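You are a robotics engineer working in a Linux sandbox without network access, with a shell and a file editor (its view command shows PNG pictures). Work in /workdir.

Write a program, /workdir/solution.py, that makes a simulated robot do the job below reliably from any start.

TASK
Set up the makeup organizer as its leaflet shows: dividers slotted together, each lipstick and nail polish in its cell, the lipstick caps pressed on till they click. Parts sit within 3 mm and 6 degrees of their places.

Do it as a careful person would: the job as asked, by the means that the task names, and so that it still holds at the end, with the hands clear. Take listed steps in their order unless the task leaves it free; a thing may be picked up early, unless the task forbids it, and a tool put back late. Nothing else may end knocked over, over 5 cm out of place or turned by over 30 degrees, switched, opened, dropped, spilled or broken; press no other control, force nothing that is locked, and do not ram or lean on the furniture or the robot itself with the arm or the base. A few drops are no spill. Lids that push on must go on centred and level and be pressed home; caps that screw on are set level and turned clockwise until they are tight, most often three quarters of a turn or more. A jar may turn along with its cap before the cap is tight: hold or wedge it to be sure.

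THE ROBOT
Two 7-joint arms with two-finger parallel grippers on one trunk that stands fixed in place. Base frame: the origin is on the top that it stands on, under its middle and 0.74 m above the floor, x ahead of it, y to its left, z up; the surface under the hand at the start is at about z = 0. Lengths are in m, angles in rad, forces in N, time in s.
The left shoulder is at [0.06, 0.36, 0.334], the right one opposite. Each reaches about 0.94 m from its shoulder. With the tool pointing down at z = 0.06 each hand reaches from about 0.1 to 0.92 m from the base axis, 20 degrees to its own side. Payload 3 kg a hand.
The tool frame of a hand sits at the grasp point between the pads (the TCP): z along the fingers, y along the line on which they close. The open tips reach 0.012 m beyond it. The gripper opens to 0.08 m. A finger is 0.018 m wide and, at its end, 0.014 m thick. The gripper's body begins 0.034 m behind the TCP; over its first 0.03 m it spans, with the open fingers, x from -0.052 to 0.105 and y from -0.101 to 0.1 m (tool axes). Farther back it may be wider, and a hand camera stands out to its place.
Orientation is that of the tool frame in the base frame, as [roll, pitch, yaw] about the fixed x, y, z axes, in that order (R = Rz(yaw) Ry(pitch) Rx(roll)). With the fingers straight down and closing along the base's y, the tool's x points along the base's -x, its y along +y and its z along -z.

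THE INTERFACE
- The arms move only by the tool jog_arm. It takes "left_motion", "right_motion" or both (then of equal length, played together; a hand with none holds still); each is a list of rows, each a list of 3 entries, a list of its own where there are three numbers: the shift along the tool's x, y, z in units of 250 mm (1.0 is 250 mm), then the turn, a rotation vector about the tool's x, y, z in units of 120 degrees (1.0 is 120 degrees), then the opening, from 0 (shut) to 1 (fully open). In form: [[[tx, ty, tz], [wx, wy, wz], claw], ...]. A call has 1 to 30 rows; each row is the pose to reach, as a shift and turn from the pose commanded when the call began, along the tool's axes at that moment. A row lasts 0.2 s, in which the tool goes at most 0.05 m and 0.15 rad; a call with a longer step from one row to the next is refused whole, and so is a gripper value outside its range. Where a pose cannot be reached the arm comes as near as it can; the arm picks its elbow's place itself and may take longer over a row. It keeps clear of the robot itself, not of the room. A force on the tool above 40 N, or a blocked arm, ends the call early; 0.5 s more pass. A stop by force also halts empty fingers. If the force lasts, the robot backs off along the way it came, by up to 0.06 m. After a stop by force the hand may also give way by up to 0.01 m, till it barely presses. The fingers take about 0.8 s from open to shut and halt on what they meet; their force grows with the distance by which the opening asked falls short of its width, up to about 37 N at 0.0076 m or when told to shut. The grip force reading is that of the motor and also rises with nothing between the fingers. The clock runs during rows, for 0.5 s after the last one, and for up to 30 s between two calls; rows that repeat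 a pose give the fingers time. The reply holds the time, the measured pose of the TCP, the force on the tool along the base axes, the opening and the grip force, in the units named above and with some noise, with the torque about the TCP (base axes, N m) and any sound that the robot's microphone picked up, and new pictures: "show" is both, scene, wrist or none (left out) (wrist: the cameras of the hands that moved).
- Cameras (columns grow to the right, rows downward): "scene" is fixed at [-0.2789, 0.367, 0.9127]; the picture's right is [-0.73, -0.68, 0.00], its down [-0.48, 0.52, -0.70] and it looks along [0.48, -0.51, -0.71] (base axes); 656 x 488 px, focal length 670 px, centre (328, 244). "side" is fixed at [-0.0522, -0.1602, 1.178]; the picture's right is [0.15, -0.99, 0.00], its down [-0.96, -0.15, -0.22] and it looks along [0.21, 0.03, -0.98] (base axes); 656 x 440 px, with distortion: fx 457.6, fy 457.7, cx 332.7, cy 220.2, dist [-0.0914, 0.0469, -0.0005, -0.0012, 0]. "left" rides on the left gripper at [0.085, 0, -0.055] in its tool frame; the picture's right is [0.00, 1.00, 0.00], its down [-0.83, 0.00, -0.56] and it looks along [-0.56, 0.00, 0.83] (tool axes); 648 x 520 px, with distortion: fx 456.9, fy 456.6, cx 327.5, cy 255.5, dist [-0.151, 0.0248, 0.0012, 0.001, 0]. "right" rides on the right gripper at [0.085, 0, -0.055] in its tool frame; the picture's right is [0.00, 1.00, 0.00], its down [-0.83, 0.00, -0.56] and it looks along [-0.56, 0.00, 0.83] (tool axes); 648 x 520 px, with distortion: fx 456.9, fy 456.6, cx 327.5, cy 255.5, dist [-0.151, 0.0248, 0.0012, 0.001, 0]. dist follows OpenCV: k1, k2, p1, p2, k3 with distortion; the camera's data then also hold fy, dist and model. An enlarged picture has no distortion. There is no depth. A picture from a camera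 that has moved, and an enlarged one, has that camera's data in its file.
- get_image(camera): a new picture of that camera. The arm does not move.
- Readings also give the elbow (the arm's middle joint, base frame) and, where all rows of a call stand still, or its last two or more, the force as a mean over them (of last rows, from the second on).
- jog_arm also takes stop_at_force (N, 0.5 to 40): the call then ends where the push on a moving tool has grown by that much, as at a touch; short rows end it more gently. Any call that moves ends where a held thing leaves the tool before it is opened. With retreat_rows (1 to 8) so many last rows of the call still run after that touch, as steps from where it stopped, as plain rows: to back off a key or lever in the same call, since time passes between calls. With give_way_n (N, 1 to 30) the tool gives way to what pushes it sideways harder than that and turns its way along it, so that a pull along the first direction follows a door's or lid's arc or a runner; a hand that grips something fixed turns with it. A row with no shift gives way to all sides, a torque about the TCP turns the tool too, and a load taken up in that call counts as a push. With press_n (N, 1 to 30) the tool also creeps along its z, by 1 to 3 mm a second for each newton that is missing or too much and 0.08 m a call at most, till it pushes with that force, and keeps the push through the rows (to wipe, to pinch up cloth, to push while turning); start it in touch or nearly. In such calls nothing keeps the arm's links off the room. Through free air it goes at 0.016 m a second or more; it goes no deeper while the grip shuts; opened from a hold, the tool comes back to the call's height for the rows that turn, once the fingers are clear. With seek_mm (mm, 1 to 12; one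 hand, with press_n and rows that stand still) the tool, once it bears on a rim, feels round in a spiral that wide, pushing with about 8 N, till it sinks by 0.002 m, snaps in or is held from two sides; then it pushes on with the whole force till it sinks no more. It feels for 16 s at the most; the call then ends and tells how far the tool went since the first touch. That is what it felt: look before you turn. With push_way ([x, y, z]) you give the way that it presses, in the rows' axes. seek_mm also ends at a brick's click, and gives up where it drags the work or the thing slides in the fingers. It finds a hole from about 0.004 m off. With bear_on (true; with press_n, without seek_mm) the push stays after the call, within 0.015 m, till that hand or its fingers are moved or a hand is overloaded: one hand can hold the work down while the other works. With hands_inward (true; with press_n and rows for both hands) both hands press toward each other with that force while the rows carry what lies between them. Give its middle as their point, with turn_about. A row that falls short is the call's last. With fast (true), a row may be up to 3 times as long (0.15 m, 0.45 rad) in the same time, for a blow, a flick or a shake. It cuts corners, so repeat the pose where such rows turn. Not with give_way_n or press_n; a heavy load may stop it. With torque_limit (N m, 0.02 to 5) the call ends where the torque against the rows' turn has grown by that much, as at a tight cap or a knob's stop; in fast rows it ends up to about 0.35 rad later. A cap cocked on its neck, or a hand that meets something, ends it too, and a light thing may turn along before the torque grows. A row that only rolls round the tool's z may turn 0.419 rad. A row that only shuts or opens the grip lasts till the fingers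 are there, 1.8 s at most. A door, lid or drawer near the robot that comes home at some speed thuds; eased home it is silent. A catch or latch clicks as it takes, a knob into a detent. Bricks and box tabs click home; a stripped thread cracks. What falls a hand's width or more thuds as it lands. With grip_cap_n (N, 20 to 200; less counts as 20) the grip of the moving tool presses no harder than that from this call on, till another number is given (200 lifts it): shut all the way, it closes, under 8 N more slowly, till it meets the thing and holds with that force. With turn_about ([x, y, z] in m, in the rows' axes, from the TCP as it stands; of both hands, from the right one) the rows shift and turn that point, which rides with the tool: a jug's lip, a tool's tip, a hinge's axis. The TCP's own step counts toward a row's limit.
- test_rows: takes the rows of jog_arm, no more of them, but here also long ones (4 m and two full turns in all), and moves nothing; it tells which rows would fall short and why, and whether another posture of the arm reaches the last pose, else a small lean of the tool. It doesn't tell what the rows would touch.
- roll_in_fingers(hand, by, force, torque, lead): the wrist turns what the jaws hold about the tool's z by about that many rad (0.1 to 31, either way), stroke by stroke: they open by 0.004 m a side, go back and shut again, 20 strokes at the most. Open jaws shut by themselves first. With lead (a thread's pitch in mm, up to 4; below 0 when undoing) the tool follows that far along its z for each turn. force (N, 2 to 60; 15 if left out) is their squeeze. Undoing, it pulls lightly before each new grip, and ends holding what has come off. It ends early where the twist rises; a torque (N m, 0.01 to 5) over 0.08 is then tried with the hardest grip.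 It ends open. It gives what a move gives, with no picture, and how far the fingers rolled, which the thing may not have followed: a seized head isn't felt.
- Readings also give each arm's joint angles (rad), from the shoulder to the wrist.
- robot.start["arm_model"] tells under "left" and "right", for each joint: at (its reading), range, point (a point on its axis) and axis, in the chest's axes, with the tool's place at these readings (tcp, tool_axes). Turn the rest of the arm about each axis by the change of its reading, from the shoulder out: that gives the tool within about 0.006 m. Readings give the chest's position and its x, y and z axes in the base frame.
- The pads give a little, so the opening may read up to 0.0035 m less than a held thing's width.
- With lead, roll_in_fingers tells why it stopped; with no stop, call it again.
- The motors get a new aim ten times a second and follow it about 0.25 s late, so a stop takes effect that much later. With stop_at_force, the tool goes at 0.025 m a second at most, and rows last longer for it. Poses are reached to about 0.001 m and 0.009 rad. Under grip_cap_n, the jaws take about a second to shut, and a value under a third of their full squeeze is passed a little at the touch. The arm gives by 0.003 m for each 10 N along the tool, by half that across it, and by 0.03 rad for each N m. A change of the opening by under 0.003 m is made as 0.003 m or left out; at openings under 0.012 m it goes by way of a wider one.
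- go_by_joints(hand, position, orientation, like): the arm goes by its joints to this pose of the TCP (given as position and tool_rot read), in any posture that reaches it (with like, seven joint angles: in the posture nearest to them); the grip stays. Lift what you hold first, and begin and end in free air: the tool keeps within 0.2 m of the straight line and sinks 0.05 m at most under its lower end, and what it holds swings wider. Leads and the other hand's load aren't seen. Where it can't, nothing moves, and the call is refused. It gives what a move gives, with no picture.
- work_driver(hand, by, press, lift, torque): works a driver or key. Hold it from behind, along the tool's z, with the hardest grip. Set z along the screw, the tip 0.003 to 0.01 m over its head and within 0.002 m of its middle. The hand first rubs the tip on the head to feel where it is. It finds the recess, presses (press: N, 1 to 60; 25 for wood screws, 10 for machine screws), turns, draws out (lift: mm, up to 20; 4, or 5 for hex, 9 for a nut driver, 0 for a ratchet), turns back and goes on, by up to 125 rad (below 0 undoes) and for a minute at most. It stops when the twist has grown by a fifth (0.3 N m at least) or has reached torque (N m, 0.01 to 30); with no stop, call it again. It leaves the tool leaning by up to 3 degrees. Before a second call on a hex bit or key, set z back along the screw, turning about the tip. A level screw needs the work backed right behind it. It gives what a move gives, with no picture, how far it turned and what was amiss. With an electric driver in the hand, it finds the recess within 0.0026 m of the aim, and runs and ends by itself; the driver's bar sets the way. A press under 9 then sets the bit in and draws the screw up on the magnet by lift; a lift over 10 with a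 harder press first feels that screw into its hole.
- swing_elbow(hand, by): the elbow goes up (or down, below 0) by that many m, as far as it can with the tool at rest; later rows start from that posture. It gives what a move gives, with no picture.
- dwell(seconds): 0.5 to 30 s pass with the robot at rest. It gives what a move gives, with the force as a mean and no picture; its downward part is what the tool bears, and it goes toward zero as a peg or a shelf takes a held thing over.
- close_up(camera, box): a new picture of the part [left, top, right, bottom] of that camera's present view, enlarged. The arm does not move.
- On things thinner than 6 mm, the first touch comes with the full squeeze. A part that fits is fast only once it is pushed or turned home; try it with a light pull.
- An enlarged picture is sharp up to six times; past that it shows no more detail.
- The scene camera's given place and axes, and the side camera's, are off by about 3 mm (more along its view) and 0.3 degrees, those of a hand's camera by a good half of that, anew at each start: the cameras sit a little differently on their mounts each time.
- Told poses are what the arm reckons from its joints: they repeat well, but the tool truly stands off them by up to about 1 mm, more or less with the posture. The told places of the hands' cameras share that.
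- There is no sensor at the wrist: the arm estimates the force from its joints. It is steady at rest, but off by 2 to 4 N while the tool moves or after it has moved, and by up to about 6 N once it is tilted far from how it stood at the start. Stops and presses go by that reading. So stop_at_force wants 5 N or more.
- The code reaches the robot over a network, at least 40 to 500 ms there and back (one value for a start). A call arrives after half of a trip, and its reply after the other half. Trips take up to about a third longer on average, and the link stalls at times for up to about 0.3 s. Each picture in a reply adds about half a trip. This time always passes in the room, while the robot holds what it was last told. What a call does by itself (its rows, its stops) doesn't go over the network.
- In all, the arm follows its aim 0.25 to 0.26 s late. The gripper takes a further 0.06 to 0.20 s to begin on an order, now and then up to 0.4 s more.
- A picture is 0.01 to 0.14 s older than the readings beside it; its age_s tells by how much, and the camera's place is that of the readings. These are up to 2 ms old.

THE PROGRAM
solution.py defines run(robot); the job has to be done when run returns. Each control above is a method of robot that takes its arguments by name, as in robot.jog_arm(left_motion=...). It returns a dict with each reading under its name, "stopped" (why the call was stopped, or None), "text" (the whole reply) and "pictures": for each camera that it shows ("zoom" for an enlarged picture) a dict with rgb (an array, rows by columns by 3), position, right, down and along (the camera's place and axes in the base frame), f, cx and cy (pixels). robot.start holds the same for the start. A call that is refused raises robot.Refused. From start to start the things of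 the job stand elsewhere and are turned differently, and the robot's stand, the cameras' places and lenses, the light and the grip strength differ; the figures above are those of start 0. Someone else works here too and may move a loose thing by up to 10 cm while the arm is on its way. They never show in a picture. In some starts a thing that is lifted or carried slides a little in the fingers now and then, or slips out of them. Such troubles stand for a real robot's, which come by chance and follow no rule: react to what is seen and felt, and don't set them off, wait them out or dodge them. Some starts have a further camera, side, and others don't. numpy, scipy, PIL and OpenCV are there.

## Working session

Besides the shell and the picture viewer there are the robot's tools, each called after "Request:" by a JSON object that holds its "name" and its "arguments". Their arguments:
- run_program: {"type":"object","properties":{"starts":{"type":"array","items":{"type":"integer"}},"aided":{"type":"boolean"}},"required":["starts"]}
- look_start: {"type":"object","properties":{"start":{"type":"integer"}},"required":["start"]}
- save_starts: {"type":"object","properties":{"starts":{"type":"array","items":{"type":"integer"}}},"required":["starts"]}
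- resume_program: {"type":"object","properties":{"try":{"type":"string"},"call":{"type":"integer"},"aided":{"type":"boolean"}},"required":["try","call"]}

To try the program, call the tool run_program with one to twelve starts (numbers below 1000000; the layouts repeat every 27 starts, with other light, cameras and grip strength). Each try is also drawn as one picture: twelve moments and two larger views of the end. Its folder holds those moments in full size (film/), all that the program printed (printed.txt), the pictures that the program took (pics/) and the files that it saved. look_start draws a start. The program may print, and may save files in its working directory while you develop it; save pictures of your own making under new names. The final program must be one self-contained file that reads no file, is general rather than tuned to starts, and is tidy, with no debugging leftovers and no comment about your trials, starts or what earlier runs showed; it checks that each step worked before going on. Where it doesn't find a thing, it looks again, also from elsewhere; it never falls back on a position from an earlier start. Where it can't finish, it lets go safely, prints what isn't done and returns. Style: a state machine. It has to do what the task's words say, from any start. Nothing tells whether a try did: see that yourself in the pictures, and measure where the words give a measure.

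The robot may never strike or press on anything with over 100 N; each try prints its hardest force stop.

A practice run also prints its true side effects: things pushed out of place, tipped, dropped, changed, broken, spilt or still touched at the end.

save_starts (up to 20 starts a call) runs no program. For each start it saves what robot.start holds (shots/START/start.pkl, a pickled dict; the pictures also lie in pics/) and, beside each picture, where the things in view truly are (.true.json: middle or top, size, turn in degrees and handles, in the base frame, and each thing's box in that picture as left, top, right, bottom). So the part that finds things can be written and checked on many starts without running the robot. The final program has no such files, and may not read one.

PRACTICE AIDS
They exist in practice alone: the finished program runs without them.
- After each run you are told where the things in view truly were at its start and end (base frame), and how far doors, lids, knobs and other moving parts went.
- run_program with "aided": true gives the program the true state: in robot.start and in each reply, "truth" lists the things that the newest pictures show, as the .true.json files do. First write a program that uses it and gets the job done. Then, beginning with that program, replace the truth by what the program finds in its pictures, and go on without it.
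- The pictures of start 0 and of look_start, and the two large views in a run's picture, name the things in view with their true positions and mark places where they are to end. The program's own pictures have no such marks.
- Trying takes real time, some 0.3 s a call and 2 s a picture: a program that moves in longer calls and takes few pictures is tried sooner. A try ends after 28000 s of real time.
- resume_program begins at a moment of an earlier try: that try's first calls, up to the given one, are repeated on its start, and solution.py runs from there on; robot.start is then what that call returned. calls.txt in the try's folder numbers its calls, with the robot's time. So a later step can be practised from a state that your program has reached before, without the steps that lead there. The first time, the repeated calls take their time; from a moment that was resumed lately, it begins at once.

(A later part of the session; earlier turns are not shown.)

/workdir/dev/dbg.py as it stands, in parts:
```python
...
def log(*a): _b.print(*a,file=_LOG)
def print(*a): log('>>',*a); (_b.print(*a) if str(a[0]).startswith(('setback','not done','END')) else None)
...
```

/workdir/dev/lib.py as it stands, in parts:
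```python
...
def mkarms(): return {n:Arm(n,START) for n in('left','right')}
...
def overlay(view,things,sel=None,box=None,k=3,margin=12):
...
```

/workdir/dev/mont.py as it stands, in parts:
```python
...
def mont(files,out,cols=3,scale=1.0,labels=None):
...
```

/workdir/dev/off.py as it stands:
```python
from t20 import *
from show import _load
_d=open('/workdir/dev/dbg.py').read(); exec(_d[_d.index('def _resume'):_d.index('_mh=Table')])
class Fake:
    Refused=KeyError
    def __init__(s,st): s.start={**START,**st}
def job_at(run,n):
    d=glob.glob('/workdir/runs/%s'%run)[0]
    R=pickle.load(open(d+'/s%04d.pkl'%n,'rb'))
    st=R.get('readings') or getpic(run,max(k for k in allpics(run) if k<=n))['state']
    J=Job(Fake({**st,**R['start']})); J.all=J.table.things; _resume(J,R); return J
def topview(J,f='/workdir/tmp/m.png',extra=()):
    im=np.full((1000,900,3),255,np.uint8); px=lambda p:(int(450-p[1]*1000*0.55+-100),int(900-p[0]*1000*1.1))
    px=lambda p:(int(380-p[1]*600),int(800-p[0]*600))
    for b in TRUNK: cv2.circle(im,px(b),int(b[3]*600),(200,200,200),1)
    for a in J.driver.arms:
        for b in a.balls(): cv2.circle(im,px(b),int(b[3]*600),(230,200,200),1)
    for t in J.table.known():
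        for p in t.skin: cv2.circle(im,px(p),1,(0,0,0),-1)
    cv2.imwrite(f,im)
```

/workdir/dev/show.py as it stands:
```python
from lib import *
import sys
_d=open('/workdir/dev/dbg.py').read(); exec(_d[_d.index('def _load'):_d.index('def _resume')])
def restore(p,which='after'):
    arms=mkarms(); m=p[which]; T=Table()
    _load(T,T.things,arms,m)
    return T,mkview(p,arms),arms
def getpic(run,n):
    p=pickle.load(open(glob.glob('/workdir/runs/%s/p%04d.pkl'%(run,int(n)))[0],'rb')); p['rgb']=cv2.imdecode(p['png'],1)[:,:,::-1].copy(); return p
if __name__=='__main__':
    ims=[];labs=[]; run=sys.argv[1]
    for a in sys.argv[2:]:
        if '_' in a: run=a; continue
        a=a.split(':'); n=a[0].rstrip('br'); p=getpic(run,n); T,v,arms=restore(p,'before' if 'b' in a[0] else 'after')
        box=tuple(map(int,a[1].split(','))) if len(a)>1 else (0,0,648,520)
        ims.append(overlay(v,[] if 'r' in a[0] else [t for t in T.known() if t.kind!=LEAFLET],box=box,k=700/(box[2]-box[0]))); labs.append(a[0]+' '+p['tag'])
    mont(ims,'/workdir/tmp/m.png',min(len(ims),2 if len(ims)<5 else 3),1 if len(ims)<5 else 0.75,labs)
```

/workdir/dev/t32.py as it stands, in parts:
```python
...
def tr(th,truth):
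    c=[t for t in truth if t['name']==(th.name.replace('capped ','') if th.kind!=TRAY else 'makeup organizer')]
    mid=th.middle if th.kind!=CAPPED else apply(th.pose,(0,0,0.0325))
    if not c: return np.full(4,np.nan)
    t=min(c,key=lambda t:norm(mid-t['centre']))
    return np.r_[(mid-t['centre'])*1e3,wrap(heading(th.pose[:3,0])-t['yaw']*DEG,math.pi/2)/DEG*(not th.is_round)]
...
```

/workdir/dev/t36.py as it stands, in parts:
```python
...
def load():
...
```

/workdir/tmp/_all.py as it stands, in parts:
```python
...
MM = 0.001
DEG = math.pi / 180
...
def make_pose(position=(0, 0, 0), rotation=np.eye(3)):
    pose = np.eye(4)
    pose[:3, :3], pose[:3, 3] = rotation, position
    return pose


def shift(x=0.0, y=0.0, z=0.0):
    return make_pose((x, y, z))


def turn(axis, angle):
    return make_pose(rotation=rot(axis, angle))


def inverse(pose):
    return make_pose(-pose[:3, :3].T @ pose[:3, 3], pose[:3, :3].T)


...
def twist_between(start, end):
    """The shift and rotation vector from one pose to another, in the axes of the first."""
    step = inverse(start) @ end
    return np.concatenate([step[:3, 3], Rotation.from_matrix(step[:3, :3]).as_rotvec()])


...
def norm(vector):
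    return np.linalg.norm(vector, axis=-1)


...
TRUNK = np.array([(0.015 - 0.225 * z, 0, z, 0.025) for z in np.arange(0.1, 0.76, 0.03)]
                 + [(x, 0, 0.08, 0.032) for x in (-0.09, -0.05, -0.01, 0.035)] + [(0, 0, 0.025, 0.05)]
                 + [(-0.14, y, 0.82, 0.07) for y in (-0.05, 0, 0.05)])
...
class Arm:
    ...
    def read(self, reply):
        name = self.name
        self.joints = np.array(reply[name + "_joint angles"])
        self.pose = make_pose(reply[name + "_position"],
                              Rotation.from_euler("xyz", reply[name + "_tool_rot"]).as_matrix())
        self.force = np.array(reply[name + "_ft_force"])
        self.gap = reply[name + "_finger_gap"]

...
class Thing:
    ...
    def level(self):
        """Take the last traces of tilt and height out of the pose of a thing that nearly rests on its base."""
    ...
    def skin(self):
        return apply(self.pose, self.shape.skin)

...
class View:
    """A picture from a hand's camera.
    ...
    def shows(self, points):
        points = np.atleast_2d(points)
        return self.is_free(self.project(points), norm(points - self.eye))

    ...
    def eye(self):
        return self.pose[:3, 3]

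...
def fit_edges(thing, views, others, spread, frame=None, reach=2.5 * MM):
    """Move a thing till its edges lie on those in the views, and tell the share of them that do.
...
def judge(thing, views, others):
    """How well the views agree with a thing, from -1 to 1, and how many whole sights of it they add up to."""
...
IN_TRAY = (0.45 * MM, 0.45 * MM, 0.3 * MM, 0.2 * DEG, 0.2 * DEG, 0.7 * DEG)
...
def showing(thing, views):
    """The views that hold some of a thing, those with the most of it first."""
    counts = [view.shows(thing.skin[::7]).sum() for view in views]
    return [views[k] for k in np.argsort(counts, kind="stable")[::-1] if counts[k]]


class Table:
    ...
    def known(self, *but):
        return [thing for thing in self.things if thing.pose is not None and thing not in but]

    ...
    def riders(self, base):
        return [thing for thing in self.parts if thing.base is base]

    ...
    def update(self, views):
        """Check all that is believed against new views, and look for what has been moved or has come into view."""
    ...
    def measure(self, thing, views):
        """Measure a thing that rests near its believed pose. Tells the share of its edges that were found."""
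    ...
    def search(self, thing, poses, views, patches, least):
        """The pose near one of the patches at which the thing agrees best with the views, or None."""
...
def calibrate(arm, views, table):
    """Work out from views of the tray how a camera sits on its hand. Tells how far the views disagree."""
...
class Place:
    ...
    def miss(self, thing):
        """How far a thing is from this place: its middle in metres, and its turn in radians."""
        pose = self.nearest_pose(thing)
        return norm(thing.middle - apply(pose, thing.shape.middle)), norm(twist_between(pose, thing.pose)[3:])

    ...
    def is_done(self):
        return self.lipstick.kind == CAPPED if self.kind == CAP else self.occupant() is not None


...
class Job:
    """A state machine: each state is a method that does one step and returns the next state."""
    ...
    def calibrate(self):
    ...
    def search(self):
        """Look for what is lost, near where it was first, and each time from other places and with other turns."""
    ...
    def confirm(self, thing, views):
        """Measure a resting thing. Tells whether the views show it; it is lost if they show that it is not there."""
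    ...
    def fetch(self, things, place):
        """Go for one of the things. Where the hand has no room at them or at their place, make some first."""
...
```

View /workdir/tmp/m.png

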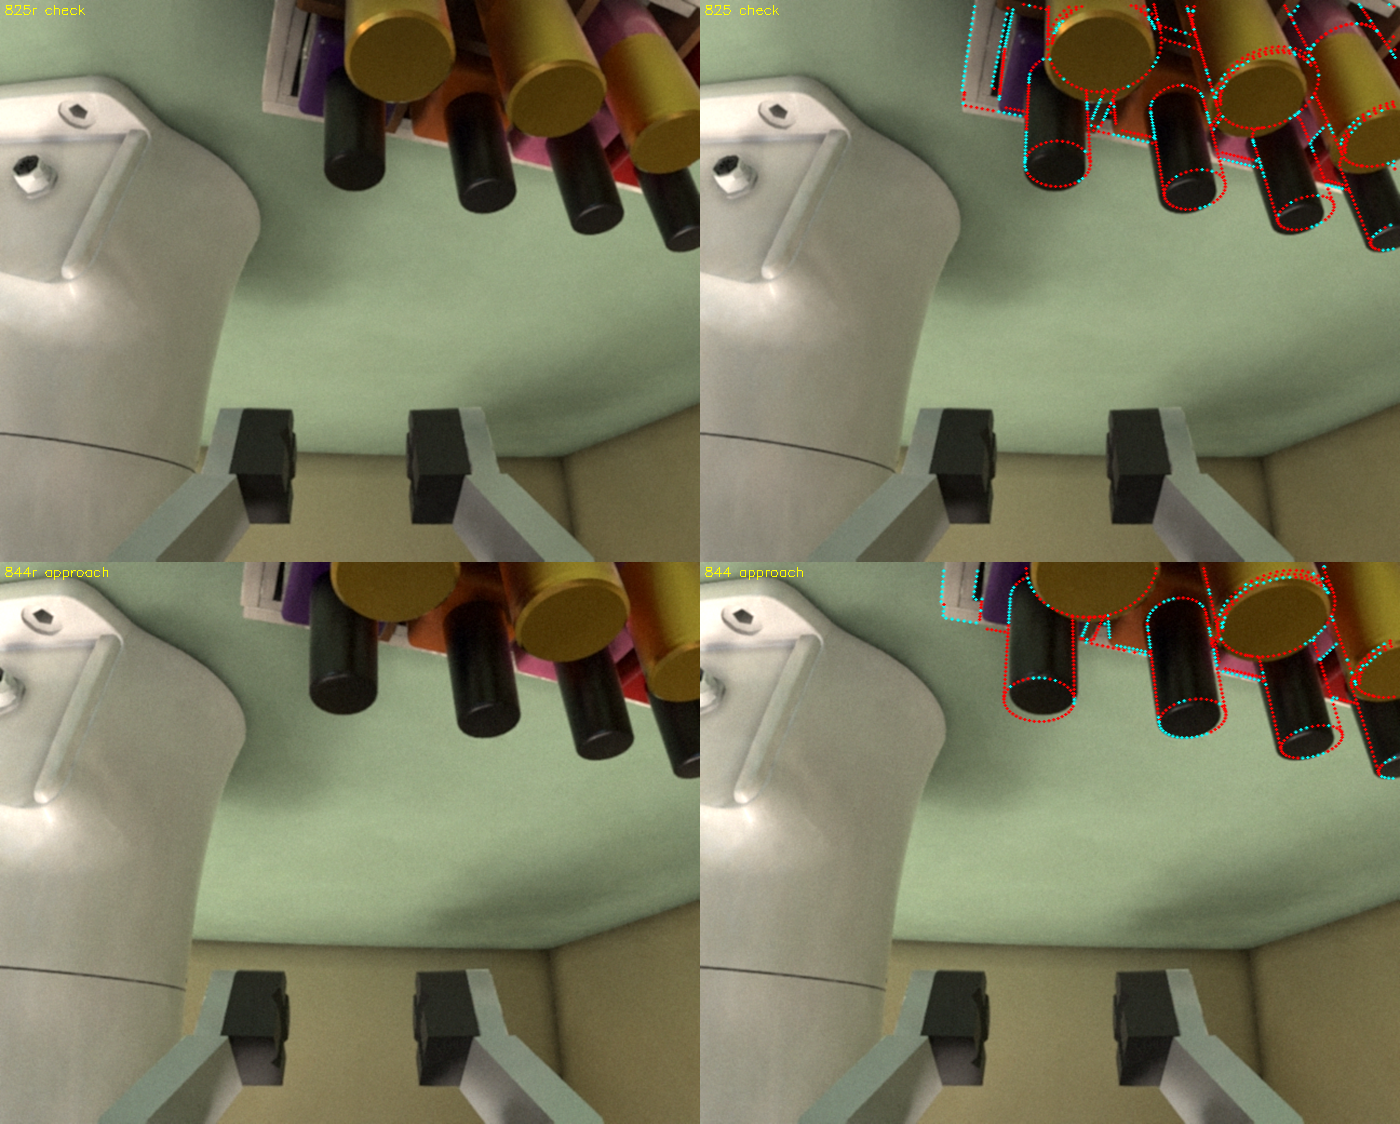

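```bash
cd /workdir/dev; sed -n 33,153p src/e_see.py; sed -n 120,160p src/d_things.py; cat ../runs/045_start243/pics/1075_left.json
```

```text
class View:
    """A picture from a hand's camera.

    The camera's place is reckoned from the tool's, so that what it sees and where the hand goes agree.
    For each pixel, `free` tells how far the sight is not blocked by the robot itself.
    """

    FAR = 20.0

    def __init__(self, data, arm, robot_balls):
        self.arm, self.tool = arm, arm.pose
        self.focal = np.array([data["f"], data.get("fy") or data["f"]])
        self.centre = np.array([data["cx"], data["cy"]])
        self.distortion = np.zeros(5) if data.get("dist") is None else np.array(data["dist"], float)
        smooth = cv2.GaussianBlur(np.ascontiguousarray(data["rgb"]).astype(np.float32), (0, 0), 0.7) + 8
        light = smooth.mean(2, keepdims=True)
        self.tones = np.sqrt(np.concatenate([light, 9 * smooth * 80 / light], 2))
        self.size = np.array(smooth.shape[1::-1])
        self.free = np.full(smooth.shape[:2], self.FAR, np.float32)
        self.hide_balls(robot_balls)
        self.hide_fingers(arm.gap, 3 * MM if arm.load is None else 0)
        cv2.rectangle(self.free, (0, 0), self.size - 1, 0, 5)
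        self.shares = self.sort_colours(np.log(smooth))

    def mat_tint(self, tints):
        """The mat's colour in this picture. A camera learns it from the table just in front of the robot."""
        rows, columns = np.nonzero(self.free[::6, ::6] == self.FAR)
        few = tints[6 * rows, 6 * columns]
        if self.arm.mat_tint is None:
            ground = self.at_height(6 * np.column_stack([columns, rows]), 0)
            self.arm.mat_tint = np.median(few[(abs(ground[:, X] - 0.27) < 0.17) & (abs(ground[:, Y]) < 0.6)], 0)
        green = few[norm(few[:, :2] - self.arm.mat_tint[:2]) < 0.04]
        return np.median(green, 0) if len(green) > 200 else self.arm.mat_tint

    def sort_colours(self, logs):
        """For each material, from 0 to 255, whether a pixel has its colour."""
        tints = np.dstack([logs[..., 0] - logs[..., 1], logs[..., 2] - logs[..., 1], logs.mean(2)])
        red, blue, light = cv2.split(tints - self.mat_tint(tints))
        hue, saturation = np.degrees(np.arctan2(blue, red)), np.hypot(red, blue)
        shares = {material: between(hue, hues, 5) * between(saturation, strengths, 0.04) * between(light, lights, 0.2)
                  for material, (hues, strengths, lights) in PALETTE.items()}
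        shares[MAT] = between(saturation, (-9, 0.05), 0.03) * between(light, (-1.1, 9), 0.3)
        return {material: (255 * share).astype(np.uint8) for material, share in shares.items()}

    def share(self, material, pixels):
        return sample(self.shares[material], pixels) / np.float32(255)

    def over_mat(self):
        """Which pixels lie within the convex hull of the mat and show nothing of the robot."""
        clear = self.free == self.FAR
        green = cv2.erode(((self.shares[MAT] > 200) & clear).astype(np.uint8), np.ones((5, 5)))
        _, labels, stats, _ = cv2.connectedComponentsWithStats(green)
        hull = ((stats[:, cv2.CC_STAT_AREA] > 1500)[labels] & (green > 0)).astype(np.uint8)
        if hull.any():
            cv2.fillConvexPoly(hull, cv2.convexHull(cv2.findNonZero(hull)), 1)
        return clear & (hull > 0)

    def region_for(self, thing):
        """The pixels in which to look for a thing. Only a cap may roll off the mat."""
        return self.free == self.FAR if thing.kind == CAP else self.over_mat

    def is_free(self, pixels, distances):
        return sample(self.free, pixels, cv2.INTER_NEAREST) > distances

    def shows(self, points):
        points = np.atleast_2d(points)
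        return self.is_free(self.project(points), norm(points - self.eye))

    @property
    def pose(self):
        return self.tool @ CAMERA_MOUNT @ self.arm.mount_error

    @property
    def eye(self):
        return self.pose[:3, 3]

    def project(self, points):
        pose = self.pose
        local = (points - pose[:3, 3]) @ pose[:3, :3]
        flat = local[..., :2] / np.maximum(local[..., 2:], 1e-3)
        x, y = flat[..., 0], flat[..., 1]
        k1, k2, p1, p2, k3 = self.distortion
        square = x * x + y * y
        held = np.minimum(square, 1.5)
        scale = 1 + held * (k1 + held * (k2 + held * k3))
        bent = np.stack([x * scale + 2 * p1 * x * y + p2 * (square + 2 * x * x),
                         y * scale + p1 * (square + 2 * y * y) + 2 * p2 * x * y], -1)
        return np.where((square < 4)[..., None], bent, 10 * flat) * self.focal + self.centre

    def rays(self, pixels):
        flat = ((np.asarray(pixels, float) - self.centre) / self.focal).reshape(-1, 1, 2)
        if self.distortion.any() and len(flat):
            flat = cv2.undistortPointsIter(flat, np.eye(3), self.distortion, None, None, (1, 8, 0))
        return unit(np.column_stack([flat[:, 0], np.ones(len(flat))])) @ self.pose[:3, :3].T

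    def at_height(self, pixels, height):
        rays = self.rays(pixels)
        return self.eye + rays * ((height - self.eye[Z]) / np.minimum(rays[:, Z], -1e-3))[:, None]

    def pixel_size(self, point):
        return norm(point - self.eye) / self.focal[0]

    def hide(self, points, distance=0.0):
        outline = cv2.convexHull(np.clip(self.project(points), -5000, 5000).round().astype(np.int32))
        cv2.fillConvexPoly(self.free, outline, distance)

    def hide_balls(self, balls):
        pose = self.pose
        rim = rot(Z, np.arange(10) * math.pi / 5)[..., X] @ pose[:3, :3].T
        balls = balls[(balls[:, :3] - pose[:3, 3]) @ pose[:3, Z] > balls[:, 3] + 0.03]
        distances = norm(balls[:, :3] - pose[:3, 3]) - balls[:, 3]
        for k in np.argsort(-distances):
            self.hide(balls[k, :3] + rim * balls[k, 3] * 1.1, distances[k])

    def hide_fingers(self, gap, margin):
        for side, (inner, outer, low, high, half) in itertools.product((-1, 1), FINGER_PARTS):
            box = [(-half - margin, side * (gap / 2 + inner - margin), low - margin),
                   (half + margin, side * (gap / 2 + outer + margin), high + margin)]
            self.hide(apply(self.tool, box_corners(np.array([box]))))
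        return [np.concatenate(column) for column in zip(*found)]


def tray_solids():
    """The label is on the front wall, at -y."""
    solids = [block((-82.3, 82.3), (-38.3, 38.3), (0, 10.3), WHITE, VAGUE),
              block((-40, 40), (-44.1, -43), (11.8, 28), LABEL)]
    for side in (-1, 1):
        solids += [block((-87, 87), (side * 38.3, side * 44), (3, 33), WHITE),
                   block((side * 82.3, side * 88), (-38.3, 38.3), (3, 33), WHITE)]
        solids += [block(x, (side * 34.1, side * 38.3), (10.3, 33), WHITE) for x in spans(82.3, (-40, 0, 40), 4.6)]
        solids += [block((side * 78.2, side * 82.3), y, (10.3, 33), WHITE) for y in spans(34.1, (-4,), 4.6)]
    return solids


@functools.lru_cache(maxsize=None)
def shape_of(kind, colour):
    """The shapes of the things. A bevel is a step between two solids."""
    if kind == LIPSTICK:
        return Shape([barrel(12, (0, 35.8), colour), barrel(9, (35.8, 54.8), GOLD), barrel(7.8, (54.8, 56), GOLD),
                      barrel(6.2, (56, 60), colour, VAGUE), barrel(5, (60, 64.8), colour, VAGUE)])
    if kind == CAPPED:
        return Shape([barrel(12, (0, 35.8), colour), barrel(12, (35.8, 69.5), GOLD), barrel(11.1, (69.5, 70.4), GOLD)])
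    if kind == POLISH:
        return Shape([block((-15.9, 15.9), (-15.9, 15.9), (0, 35.1), colour, 2.0), barrel(8.7, (35.1, 71.1), BLACK)])
    if kind == CAP:
        return Shape([barrel(12, (0, 33.7), GOLD), barrel(11.1, (33.7, 34.6), GOLD)])
    if kind == LONG:
        return Shape([block((-81.3, 81.3), (-2, 2), (1.2, 13.5), WOOD), block((-80.1, 80.1), (-2, 2), (0, 1.2), WOOD)]
                     + [block(x, (-2, 2), (13.5, 26.8), WOOD) for x in spans(81.3, (-40, 0, 40), 5.2)]
                     + [block(x, (-2, 2), (26.8, 28), WOOD) for x in spans(80.1, (-40, 0, 40), 7.6)])
    if kind == SHORT:
        return Shape([block((-37.3, 37.3), (-2, 2), (14.5, 28), WOOD)]
                     + [block(x, (-2, 2), (1.2, 14.5), WOOD) for x in spans(37.3, (-4,), 5.1)]
                     + [block(x, (-2, 2), (0, 1.2), WOOD) for x in spans(36.1, (-4,), 7.5)])
    if kind == TRAY:
        return Shape(tray_solids())
    if kind == LEAFLET:
        return Shape([block((0, 3), (-211, 211), (0, 297), WHITE)])
    return Shape([block((-33.7, 33.7), (-77.7, 77.7), (0, 8), DARK_WOOD)]
                 + [block((-33.7, 33.7), y, (8, 18), DARK_WOOD) for y in spans(77.7, (-60, -20, 20, 60), 6)])
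{"position": [0.303, -0.1707, 0.2038], "right": [0.6654, -0.7465, 0.0031], "down": [-0.6182, -0.5486, 0.563], "along": [-0.4185, -0.3765, -0.8265], "f": 456.9, "cx": 327.5, "cy": 255.5, "fy": 456.6, "dist": [-0.151, 0.0248, 0.0012, 0.001, 0], "model": "radial", "age_s": 0.11}
```

```bash
cd /workdir/dev; cat > t65.py <<'E'
from t32 import *
import json
def rawview(run,n,arm,gap=0.0244,mount=None):
    f=glob.glob('/workdir/runs/%s/pics/%03d_*.json'%(run,n))[0]; d=json.load(open(f)); d['rgb']=cv2.imread(f[:-4]+'png')[:,:,::-1].copy()
    R=Rotation.from_matrix(np.column_stack([d['right'],d['down'],d['along']])).as_matrix()
    arm.pose=make_pose(d['position'],R)@inverse(mount); arm.gap=gap
    v=View(d,arm,TRUNK); v.rgb=d['rgb']; return v
def mount_of(p):
    a=mkarms()[p['camera']]; a.read(p['state'])
    return inverse(a.pose)@make_pose(p['position'],Rotation.from_matrix(np.column_stack([p['right'],p['down'],p['along']])).as_matrix())
def go(check,ins,show=False):
    J=job_at('046_start243',824); T=J.table; arm=J.driver.arms[0]; M=mount_of(getpic('046_start243',825))
    pl=[p for p in J.places if p.name=='pink nail polish'][0]; pink=pl.parts[0]
    V=lambda n:rawview('045_start243',n,arm,mount=M)
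    st=lambda:'%s %.0f'%(((pink.local-pl.local)[:3,3]*1e3).round(1),pl.miss(pink)[1]/DEG)
    out=[];ims=[]
    if check:
        v=V(check); J.confirm(T.tray,[v]); s=T.measure(pink,[v]); s2=T.measure(pink,[V(check+1)]); out.append('check %.2f %.2f %s tray %s'%(s,s2,st(),(T.tray.middle*1e3).round(1)))
    for n in ins:
        vs=[V(n+k) for k in range(3)]; J.confirm(T.tray,vs[:1]); J.confirm(T.tray,vs)
        for part in T.riders(T.tray):
            if part is pink:
                b=part.local; s0=fit_edges(part,showing(part,vs[1:]),T.known(part),IN_TRAY,reach=1*MM); part.local=b
                s=T.measure(part,showing(part,vs[1:])); part.local=b
            J.confirm(part,showing(part,vs[1:]))
        out.append('%d tight %.2f %.2f %s tray %s'%(n,s0,s,st(),(T.tray.middle*1e3).round(1)))
        ims.append(overlay(vs[1],[pink,T.tray],box=(0,0,648,520),k=1.1))
    print(*out,sep='\n     ')
    return ims
if __name__=='__main__':
    ims=[]
    for c,i in ((None,(1001,1005)),(1075,(1078,1083)),(1155,(1158,1163)),(1233,(1236,1241)),(1310,(1313,1318)),(1388,(1391,1396))): ims+=go(c,i)
    mont(ims[:4],'/workdir/tmp/m.png',2,1,['']*4)
E
export OMP_NUM_THREADS=1; ./py t65.py
```

```text
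1001 tight 0.55 0.55 [ 0.  -0.5 -0. ] 0 tray [ 220.5 -210.9   15. ]
     1005 tight 0.68 0.68 [ 0.  -0.5 -0. ] 0 tray [ 221.9 -210.5   15.1]
check 0.64 0.59 [ 0.  -0.5 -0. ] 0 tray [ 220.8 -209.9   15.3]
     1078 tight 0.56 0.56 [ 0.  -0.5 -0. ] 0 tray [ 220.4 -210.8   14.9]
     1083 tight 0.70 0.70 [ 0.  -0.5 -0. ] 0 tray [ 221.8 -210.6   15.1]
check 0.66 0.55 [ 0.  -0.5 -0. ] 0 tray [ 220.7 -210.1   15.4]
     1158 tight 0.63 0.63 [ 0.  -0.5 -0. ] 0 tray [ 220.2 -210.7   15.1]
     1163 tight 0.67 0.67 [ 0.  -0.5 -0. ] 0 tray [ 222.1 -210.6   15.2]
check 0.63 0.58 [ 0.  -0.5 -0. ] 0 tray [ 220.5 -210.    15.3]
     1236 tight 0.56 0.56 [ 0.  -0.5 -0. ] 0 tray [ 220.1 -210.9   15.1]
     1241 tight 0.71 0.71 [ 0.  -0.5 -0. ] 0 tray [ 221.9 -210.6   15.3]
check 0.62 0.58 [ 0.  -0.5 -0. ] 0 tray [ 220.6 -210.    15.3]
     1313 tight 0.56 0.56 [ 0.  -0.5 -0. ] 0 tray [ 220.2 -211.1   15. ]
     1318 tight 0.69 0.69 [ 0.  -0.5 -0. ] 0 tray [ 221.6 -210.7   15.3]
check 0.68 0.53 [ 0.  -0.5 -0. ] 0 tray [ 220.4 -210.1   15.5]
     1391 tight 0.62 0.62 [ 0.  -0.5 -0. ] 0 tray [ 220.2 -210.7   14.9]
     1396 tight 0.72 0.72 [ 0.  -0.5 -0. ] 0 tray [ 222.1 -210.5   15.2]
```

View /workdir/tmp/m.png

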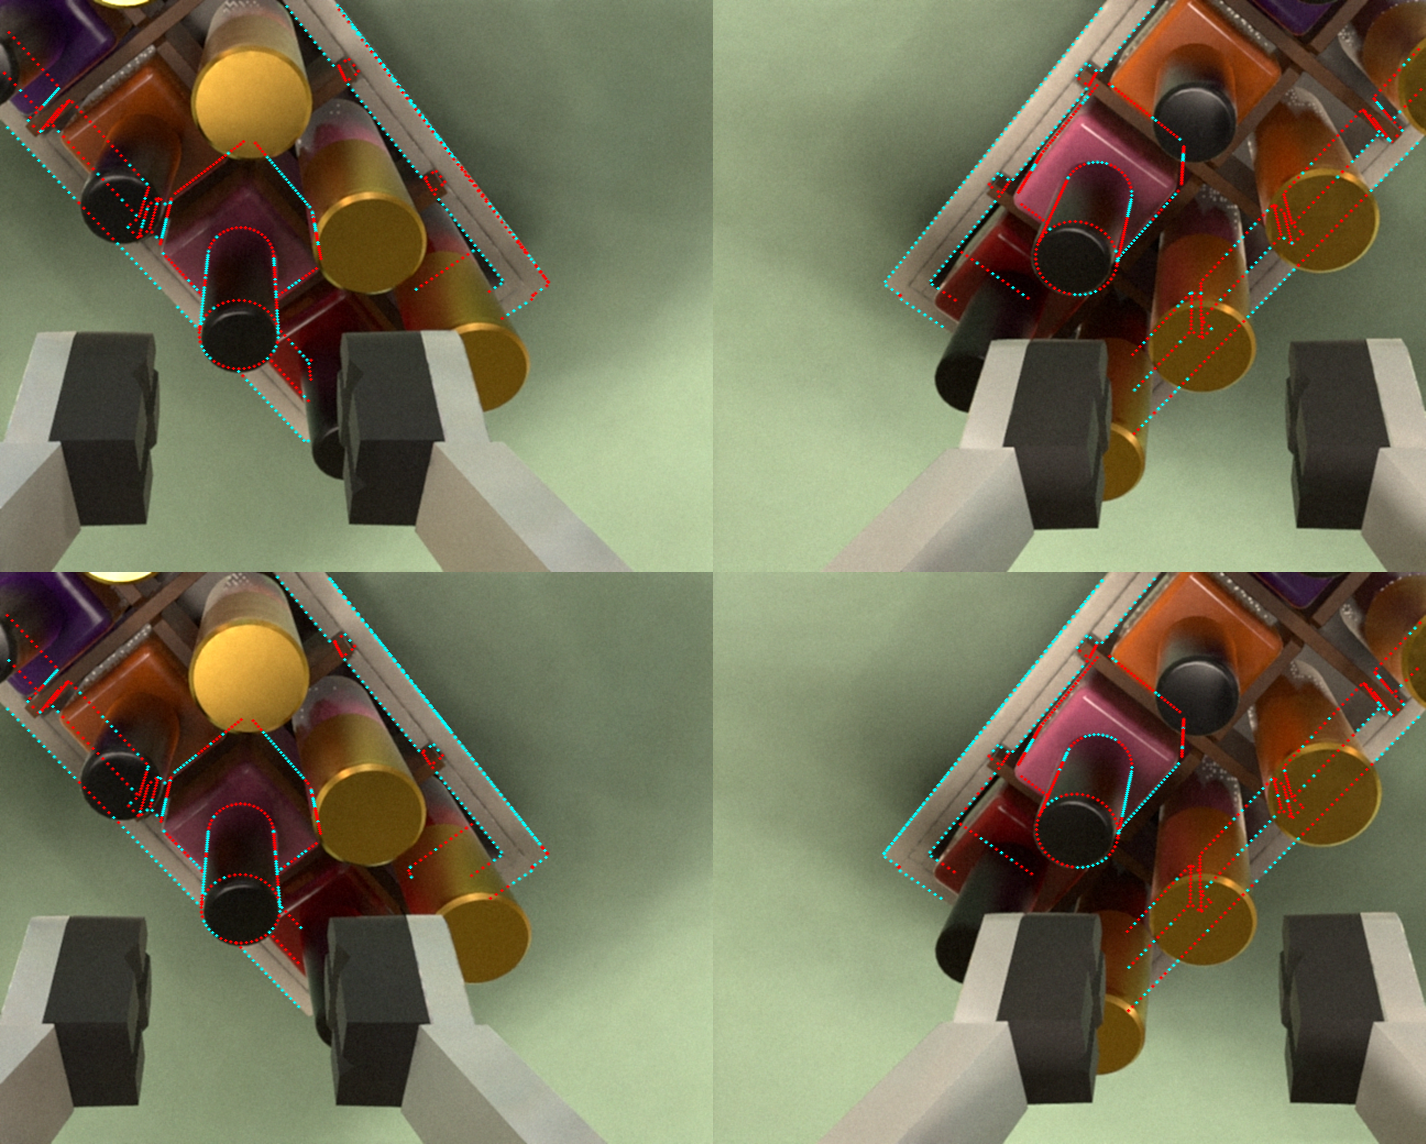

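```bash
cd /workdir/dev; ls ../runs/045_start243/pics | grep png | sort -n | head -42 | tr '\n' ' '; ./lg 046_start243 0 110 '^[A-Z]|cal'; ./lg 046_start243 715 760 'fit|held|^[A-Z]'
```

```text
000_left.png 000_right.png 000_scene.png 000_side.png 007_left.png 009_left.png 013_left.png 022_right.png 026_right.png 029_right.png 038_right.png 043_right.png 046_right.png 052_right.png 057_right.png 061_right.png 065_right.png 075_left.png 079_left.png 081_left.png 086_left.png 090_left.png 092_left.png 096_left.png 100_left.png 101_zoom.png 104_left.png 105_zoom.png 113_left.png 114_zoom.png 117_left.png 118_zoom.png 123_left.png 124_zoom.png 136_left.png 137_zoom.png 140_left.png 141_zoom.png 146_left.png 147_zoom.png 151_left.png 152_zoom.png SURVEY #0 [0s]
CHOOSE #24 [35s]
CALIBRATE #24 [35s]
52 cal right 7 0.70 [0.1 -1.0 -0.2](0.04 -0.02 -0.00)
CHOOSE #52 [89s]
CALIBRATE #52 [89s]
77 cal left 7 0.39 [0.9 0.5 -0.1](0.13 -0.08 0.01)
CHOOSE #77 [133s]
APPROACH #77 [133s] long divider left tilt 12
GRIP #86 [148s]
CARRY #90 [157s]
INSERT #94 [166s] long divider left tilt 12
CHECK #108 [199s]
CHOOSE #110 [199s]
CHECK_SEATING #110 [199s]
719 fit pink nail polish s=0.69 d[-1.2 -0.3 -0.2](1.6) vs [0.5 0.3 -0.7] tilt 0/0
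720 fit pink nail polish s=0.56 d[0.1 0.2 0.3](-1.0) vs [0.6 0.5 -0.4] tilt 0/0
723 fit pink nail polish s=0.63 d[0.1 -0.5 0.5](0.3) vs [0.7 -0.0 0.1] tilt 0/0
724 fit pink nail polish s=0.64 d[0.1 -0.1 0.1](-0.1) vs [0.8 -0.1 0.2] tilt 0/0
GRIP #725 [1333s]
CARRY #729 [1342s]
731 held pink nail polish s=0.72 [-0.5 -0.1 -0.0](0.26 -0.22 -0.12) vs [0.8 -0.6 0.2] tilt 1/1
INSERT #735 [1350s] pink nail polish right tilt 34
736 fit tray s=0.71 d[1.3 1.3 1.3](0.1) vs [0.3 1.7 -0.4] tilt 0/0
737 held pink nail polish s=0.77 [-0.5 -0.0 -0.2](0.21 -0.07 -0.01) vs [0.1 0.6 0.1] tilt 0/1
740 fit tray s=0.65 d[0.1 -0.6 -0.4](-0.3) vs [0.4 1.2 -0.8] tilt 0/0
741 held pink nail polish s=0.74 [-0.5 0.2 -0.1](0.27 -0.08 -0.04) vs [-0.5 1.0 0.6] tilt 0/0
741 fit tray s=0.62 d[0.1 -0.1 -0.1](-0.0) vs [0.5 1.1 -0.9] tilt 0/0
CHECK #747 [1373s]
748 fit tray s=0.72 d[-0.3 0.9 0.2](0.5) vs [0.2 2.0 -0.6] tilt 0/0
748 fit pink nail polish s=0.71 d[0.0 -0.0 0.0](0.0) vs [0.1 2.1 -0.3] tilt 0/0
749 fit pink nail polish s=0.67 d[-0.0 0.0 -0.0](0.0) vs [0.1 2.1 -0.3] tilt 0/0
CHOOSE #749 [1373s]
APPROACH #749 [1373s] orange nail polish right tilt 12
754 fit orange nail polish s=0.68 d[-1.0 0.5 -0.5](-0.9) vs [0.8 0.5 -0.8] tilt 0/0
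755 fit orange nail polish s=0.68 d[0.1 0.2 0.0](0.3) vs [0.9 0.6 -0.8] tilt 0/0
758 fit orange nail polish s=0.73 d[0.4 -0.1 -0.3](0.6) vs [1.3 0.5 -1.1] tilt 0/0
759 fit orange nail polish s=0.73 d[-0.0 0.0 0.1](-0.3) vs [1.3 0.5 -1.0] tilt 0/0
GRIP #760 [1406s]
```

```bash
cd /workdir/dev; cat > /tmp/a.py <<'E'
from t65 import *
M=mount_of(getpic('046_start243',825))
J=job_at('046_start243',52); arm=J.driver.arms[0]
vs=[rawview('045_start243',n,arm,0.08,M) for n in (75,79,81,86,90,92,96)]
print(calibrate(arm,vs,J.table),twist_between(np.eye(4),arm.mount_error)/np.repeat([MM,DEG],3)); ME=arm.mount_error
rng=np.random.default_rng(0)
for ins in ((1001,1005),(1078,1083),(1158,1163),(1236,1241)):
  for trial in range(5):
    J=job_at('046_start243',824); T=J.table; arm=J.driver.arms[0]; arm.mount_error=ME
    pl=[p for p in J.places if p.name=='pink nail polish'][0]; pink=pl.parts[0]
    pink.local=pl.local@shift(*rng.normal(0,0.4*MM,2)*(trial>0))@turn(Z,rng.normal(0,0.5*DEG)*(trial>0))
    st=lambda:'%s %.0f'%(((pink.local-pl.local)[:3,3]*1e3).round(1),pl.miss(pink)[1]/DEG)
    out=[st()]
    for n in ins:
        vs=[rawview('045_start243',n+k,arm,mount=M) for k in range(3)]; T.update(vs[:1]); J.confirm(T.tray,vs[:1]); J.confirm(T.tray,vs)
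        for part in T.riders(T.tray):
            if part is pink:
                b=part.local; s0=fit_edges(part,showing(part,vs[1:]),T.known(part),IN_TRAY,reach=1*MM); part.local=b
                s=T.measure(part,showing(part,vs[1:])); part.local=b
            J.confirm(part,showing(part,vs[1:]))
        out.append('%d tight %.2f %.2f %s'%(n,s0,s,st()))
    print(*out,sep=' | ')
E
export OMP_NUM_THREADS=1; ./py /tmp/a.py
```

```text
0.0005141804622532153 [ 1.391  0.889 -0.907  0.177 -0.092  0.087]
[0. 0. 0.] 0 | 1001 tight 0.55 0.55 [ 0. -0. -0.] 0 | 1005 tight 0.69 0.69 [ 0. -0. -0.] 0
[ 0.  -0.2  0. ] 0 | 1001 tight 0.55 0.55 [ 0.  -0.2 -0. ] 0 | 1005 tight 0.69 0.69 [ 0.  -0.2 -0. ] 0
[0.5 0.4 0. ] 0 | 1001 tight 0.56 0.56 [ 0.5  0.4 -0. ] 0 | 1005 tight 0.68 0.68 [ 0.5  0.4 -0. ] 0
[-0.5 -0.2  0. ] 0 | 1001 tight 0.56 0.56 [-0.5 -0.2 -0. ] 0 | 1005 tight 0.70 0.70 [-0.5 -0.2 -0. ] 0
[-0.9 -0.1  0. ] 1 | 1001 tight 0.56 0.56 [-0.9 -0.1 -0. ] 1 | 1005 tight 0.68 0.68 [-0.9 -0.1 -0. ] 1
[0. 0. 0.] 0 | 1078 tight 0.56 0.56 [ 0. -0. -0.] 0 | 1083 tight 0.70 0.70 [ 0. -0. -0.] 0
[0.2 0.4 0. ] 0 | 1078 tight 0.55 0.55 [ 0.2  0.4 -0. ] 0 | 1083 tight 0.69 0.69 [ 0.2  0.4 -0. ] 0
[ 0.5 -0.3  0. ] 0 | 1078 tight 0.54 0.54 [ 0.5 -0.3 -0. ] 0 | 1083 tight 0.70 0.70 [ 0.5 -0.3 -0. ] 0
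[0.4 0.  0. ] 0 | 1078 tight 0.56 0.56 [ 0.4  0.  -0. ] 0 | 1083 tight 0.69 0.69 [ 0.4  0.  -0. ] 0
[-0.4 -0.2  0. ] 0 | 1078 tight 0.56 0.56 [-0.4 -0.2 -0. ] 0 | 1083 tight 0.70 0.70 [-0.4 -0.2 -0. ] 0
[0. 0. 0.] 0 | 1158 tight 0.62 0.62 [ 0. -0. -0.] 0 | 1163 tight 0.68 0.68 [ 0. -0. -0.] 0
[0.2 0.1 0. ] 0 | 1158 tight 0.63 0.63 [ 0.2  0.1 -0. ] 0 | 1163 tight 0.68 0.68 [ 0.2  0.1 -0. ] 0
[-0.3 -0.1  0. ] 0 | 1158 tight 0.63 0.63 [-0.3 -0.1 -0. ] 0 | 1163 tight 0.69 0.69 [-0.3 -0.1 -0. ] 0
[ 0.6 -0.5  0. ] 1 | 1158 tight 0.62 0.62 [ 0.6 -0.5 -0. ] 1 | 1163 tight 0.69 0.69 [ 0.6 -0.5 -0. ] 1
[0.5 0.3 0. ] 0 | 1158 tight 0.64 0.64 [ 0.5  0.3 -0. ] 0 | 1163 tight 0.68 0.68 [ 0.5  0.3 -0. ] 0
[0. 0. 0.] 0 | 1236 tight 0.58 0.58 [ 0. -0. -0.] 0 | 1241 tight 0.71 0.71 [ 0. -0. -0.] 0
[0.7 0.5 0. ] 0 | 1236 tight 0.58 0.58 [ 0.7  0.5 -0. ] 0 | 1241 tight 0.72 0.72 [ 0.7  0.5 -0. ] 0
[-0.5 -0.   0. ] 0 | 1236 tight 0.58 0.58 [-0.5 -0.  -0. ] 0 | 1241 tight 0.71 0.71 [-0.5 -0.  -0. ] 0
[-0.5  0.2  0. ] 0 | 1236 tight 0.58 0.58 [-0.5  0.2 -0. ] 0 | 1241 tight 0.71 0.71 [-0.5  0.2 -0. ] 0
[ 0.3 -0.5  0. ] 0 | 1236 tight 0.58 0.58 [ 0.3 -0.5 -0. ] 0 | 1241 tight 0.70 0.70 [ 0.3 -0.5 -0. ] 0
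```

```bash
cd /workdir/dev; cat > t66.py <<'E'
from t65 import *
def state243():
    M=mount_of(getpic('046_start243',825))
    J=job_at('046_start243',52); arm=J.driver.arms[0]
    calibrate(arm,[rawview('045_start243',n,arm,0.08,M) for n in (75,79,81,86,90,92,96)],J.table); ME=arm.mount_error
    J=job_at('046_start243',824); T=J.table; arm=J.driver.arms[0]; arm.mount_error=ME; keep=arm.pose
    pl=J.places[-1]; pu=pl.parts[0]; V=lambda n:rawview('045_start243',n,arm,mount=M)
    st=lambda:print('purple',((pu.local-pl.local)[:3,3]*1e3).round(1),pl.is_done(),'tray',(T.tray.middle*1e3).round(1))
    st(); v=V(995); T.update([v]); J.confirm(T.tray,[v]); J.confirm(pu,[v]); J.confirm(pu,[V(996)]); st()
    for n in (1001,1005):
        vs=[V(n+k) for k in range(3)]; J.confirm(T.tray,vs[:1]); J.confirm(T.tray,vs); J.confirm(pu,showing(pu,vs[1:])); st()
    arm.pose=keep
    return J,pl,pu
if __name__=='__main__':
    J,pl,pu=state243()
    if not pl.is_done():
        s=J.fetch([pu],pl); print(s.__name__)
        if s==J.make_room: s=s()
        print(s.__name__,J.grasp.thing.name,J.place)
E
export OMP_NUM_THREADS=1; time ./py t66.py
cat > t67.py <<'E'
# all first looks at the tray in aided runs: errors of several ways to measure it
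from t32 import *
from show import restore
import re, multiprocessing as mp
def cases():
    for f in sorted(glob.glob('/workdir/runs/04[1-6]*/log.txt')):
        n=last=None
        for l in open(f):
            m=re.search(r'#(\d+) picture',l)
            if re.match('[A-Z]',l): first=True
            if m: n=int(m[1]) if first else None; first=False
            if n and n!=last and re.search(r'fit tray .* vs truth',l): last=n; yield f.split('/')[-2],n
def one(a):
    p=getpic(*a); T,v,arms=restore(p,'before'); th=T.tray
    if th.pose is None: return None
    th.level(); start=th.pose; o=T.known(th); e=lambda:norm(tr(th,p['truth'])[:2]); e0=e()
    share=v.shows(th.skin[::7]).mean(); lk,sights=judge(th,[v],o)
    st=fit_edges(th,[v],o,(1*MM,1*MM,.6*MM,.2*DEG,.2*DEG,.6*DEG),reach=1.5*MM); et=e(); th.pose=start
    J=Job.__new__(Job); J.table=T
    try: ok=J.confirm(th,[v]); ec=e()
    except Setback: ok,ec=-1,np.nan
    return a,p['tag'],(share,sights,lk,e0,st,et,ok,ec)
if __name__=='__main__':
    cs=list(cases()); print(len(cs))
    with mp.Pool(2) as P: R=[r for r in P.map(one,cs,10) if r]
    pickle.dump(R,open('/workdir/tmp/t67%s.pkl'%''.join(sys.argv[1:]),'wb'))
    A=np.array([r[2] for r in R]); A=A[A[:,3]<8]
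    for lo,hi in zip((0,.1,.2,.3,.4,.5,.6,.8),(.1,.2,.3,.4,.5,.6,.8,1.1)):
        a=A[(A[:,0]>=lo)&(A[:,0]<hi)]
        if len(a): print('share %.1f n=%d sights %.2f'%(lo,len(a),np.median(a[:,1])),*['%s med %.1f max %.1f >2:%d |'%(n,np.nanmedian(a[:,k]),np.nanmax(a[:,k]),(a[:,k]>2).sum()) for n,k in(('before',3),('tight',5),('confirm',7))],'low tight',(a[:,4]<.42).sum(),'unseen',(a[:,6]==0).sum(),'lost',(a[:,6]<0).sum())
E
time ./py t67.py
```

```text
purple [-0.4  0.3  0. ] True tray [ 221.5 -210.4   15.5]
purple [-0.9  2.8 -0. ] False tray [ 220.4 -207.1   16.5]
purple [-1.   2.8  0. ] False tray [ 220.8 -210.5   15.7]
purple [-1.   2.8 -0. ] False tray [ 221.6 -210.2   15.9]
make_room
approach pink nail polish None
681
share 0.0 n=41 sights 0.00 before med 0.7 max 1.6 >2:0 | tight med 1.0 max 1.8 >2:0 | confirm med 1.5 max 6.7 >2:12 | low tight 14 unseen 11 lost 0
share 0.1 n=17 sights 0.03 before med 0.6 max 1.3 >2:0 | tight med 0.6 max 1.5 >2:0 | confirm med 1.1 max 2.0 >2:0 | low tight 0 unseen 0 lost 0
share 0.2 n=30 sights 0.05 before med 0.8 max 2.1 >2:1 | tight med 0.8 max 1.8 >2:0 | confirm med 0.9 max 2.3 >2:2 | low tight 0 unseen 0 lost 0
share 0.3 n=23 sights 0.06 before med 1.0 max 2.0 >2:1 | tight med 1.2 max 2.4 >2:2 | confirm med 1.4 max 4.7 >2:5 | low tight 0 unseen 0 lost 0
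share 0.4 n=34 sights 0.11 before med 0.8 max 4.0 >2:3 | tight med 0.8 max 1.8 >2:0 | confirm med 0.9 max 1.9 >2:0 | low tight 0 unseen 0 lost 0
share 0.5 n=38 sights 0.33 before med 1.2 max 2.7 >2:2 | tight med 1.2 max 2.0 >2:0 | confirm med 1.2 max 4.7 >2:2 | low tight 0 unseen 0 lost 0
share 0.6 n=109 sights 0.42 before med 0.7 max 4.4 >2:1 | tight med 0.7 max 5.4 >2:1 | confirm med 0.7 max 1.9 >2:0 | low tight 0 unseen 0 lost 0
share 0.8 n=380 sights 0.61 before med 0.7 max 4.7 >2:5 | tight med 0.6 max 5.2 >2:2 | confirm med 0.6 max 1.8 >2:0 | low tight 1 unseen 0 lost 0
real	3m3.583s
user	2m58.576s
sys	0m0.151s

real	2m27.903s
user	4m43.204s
sys	0m5.467s
```

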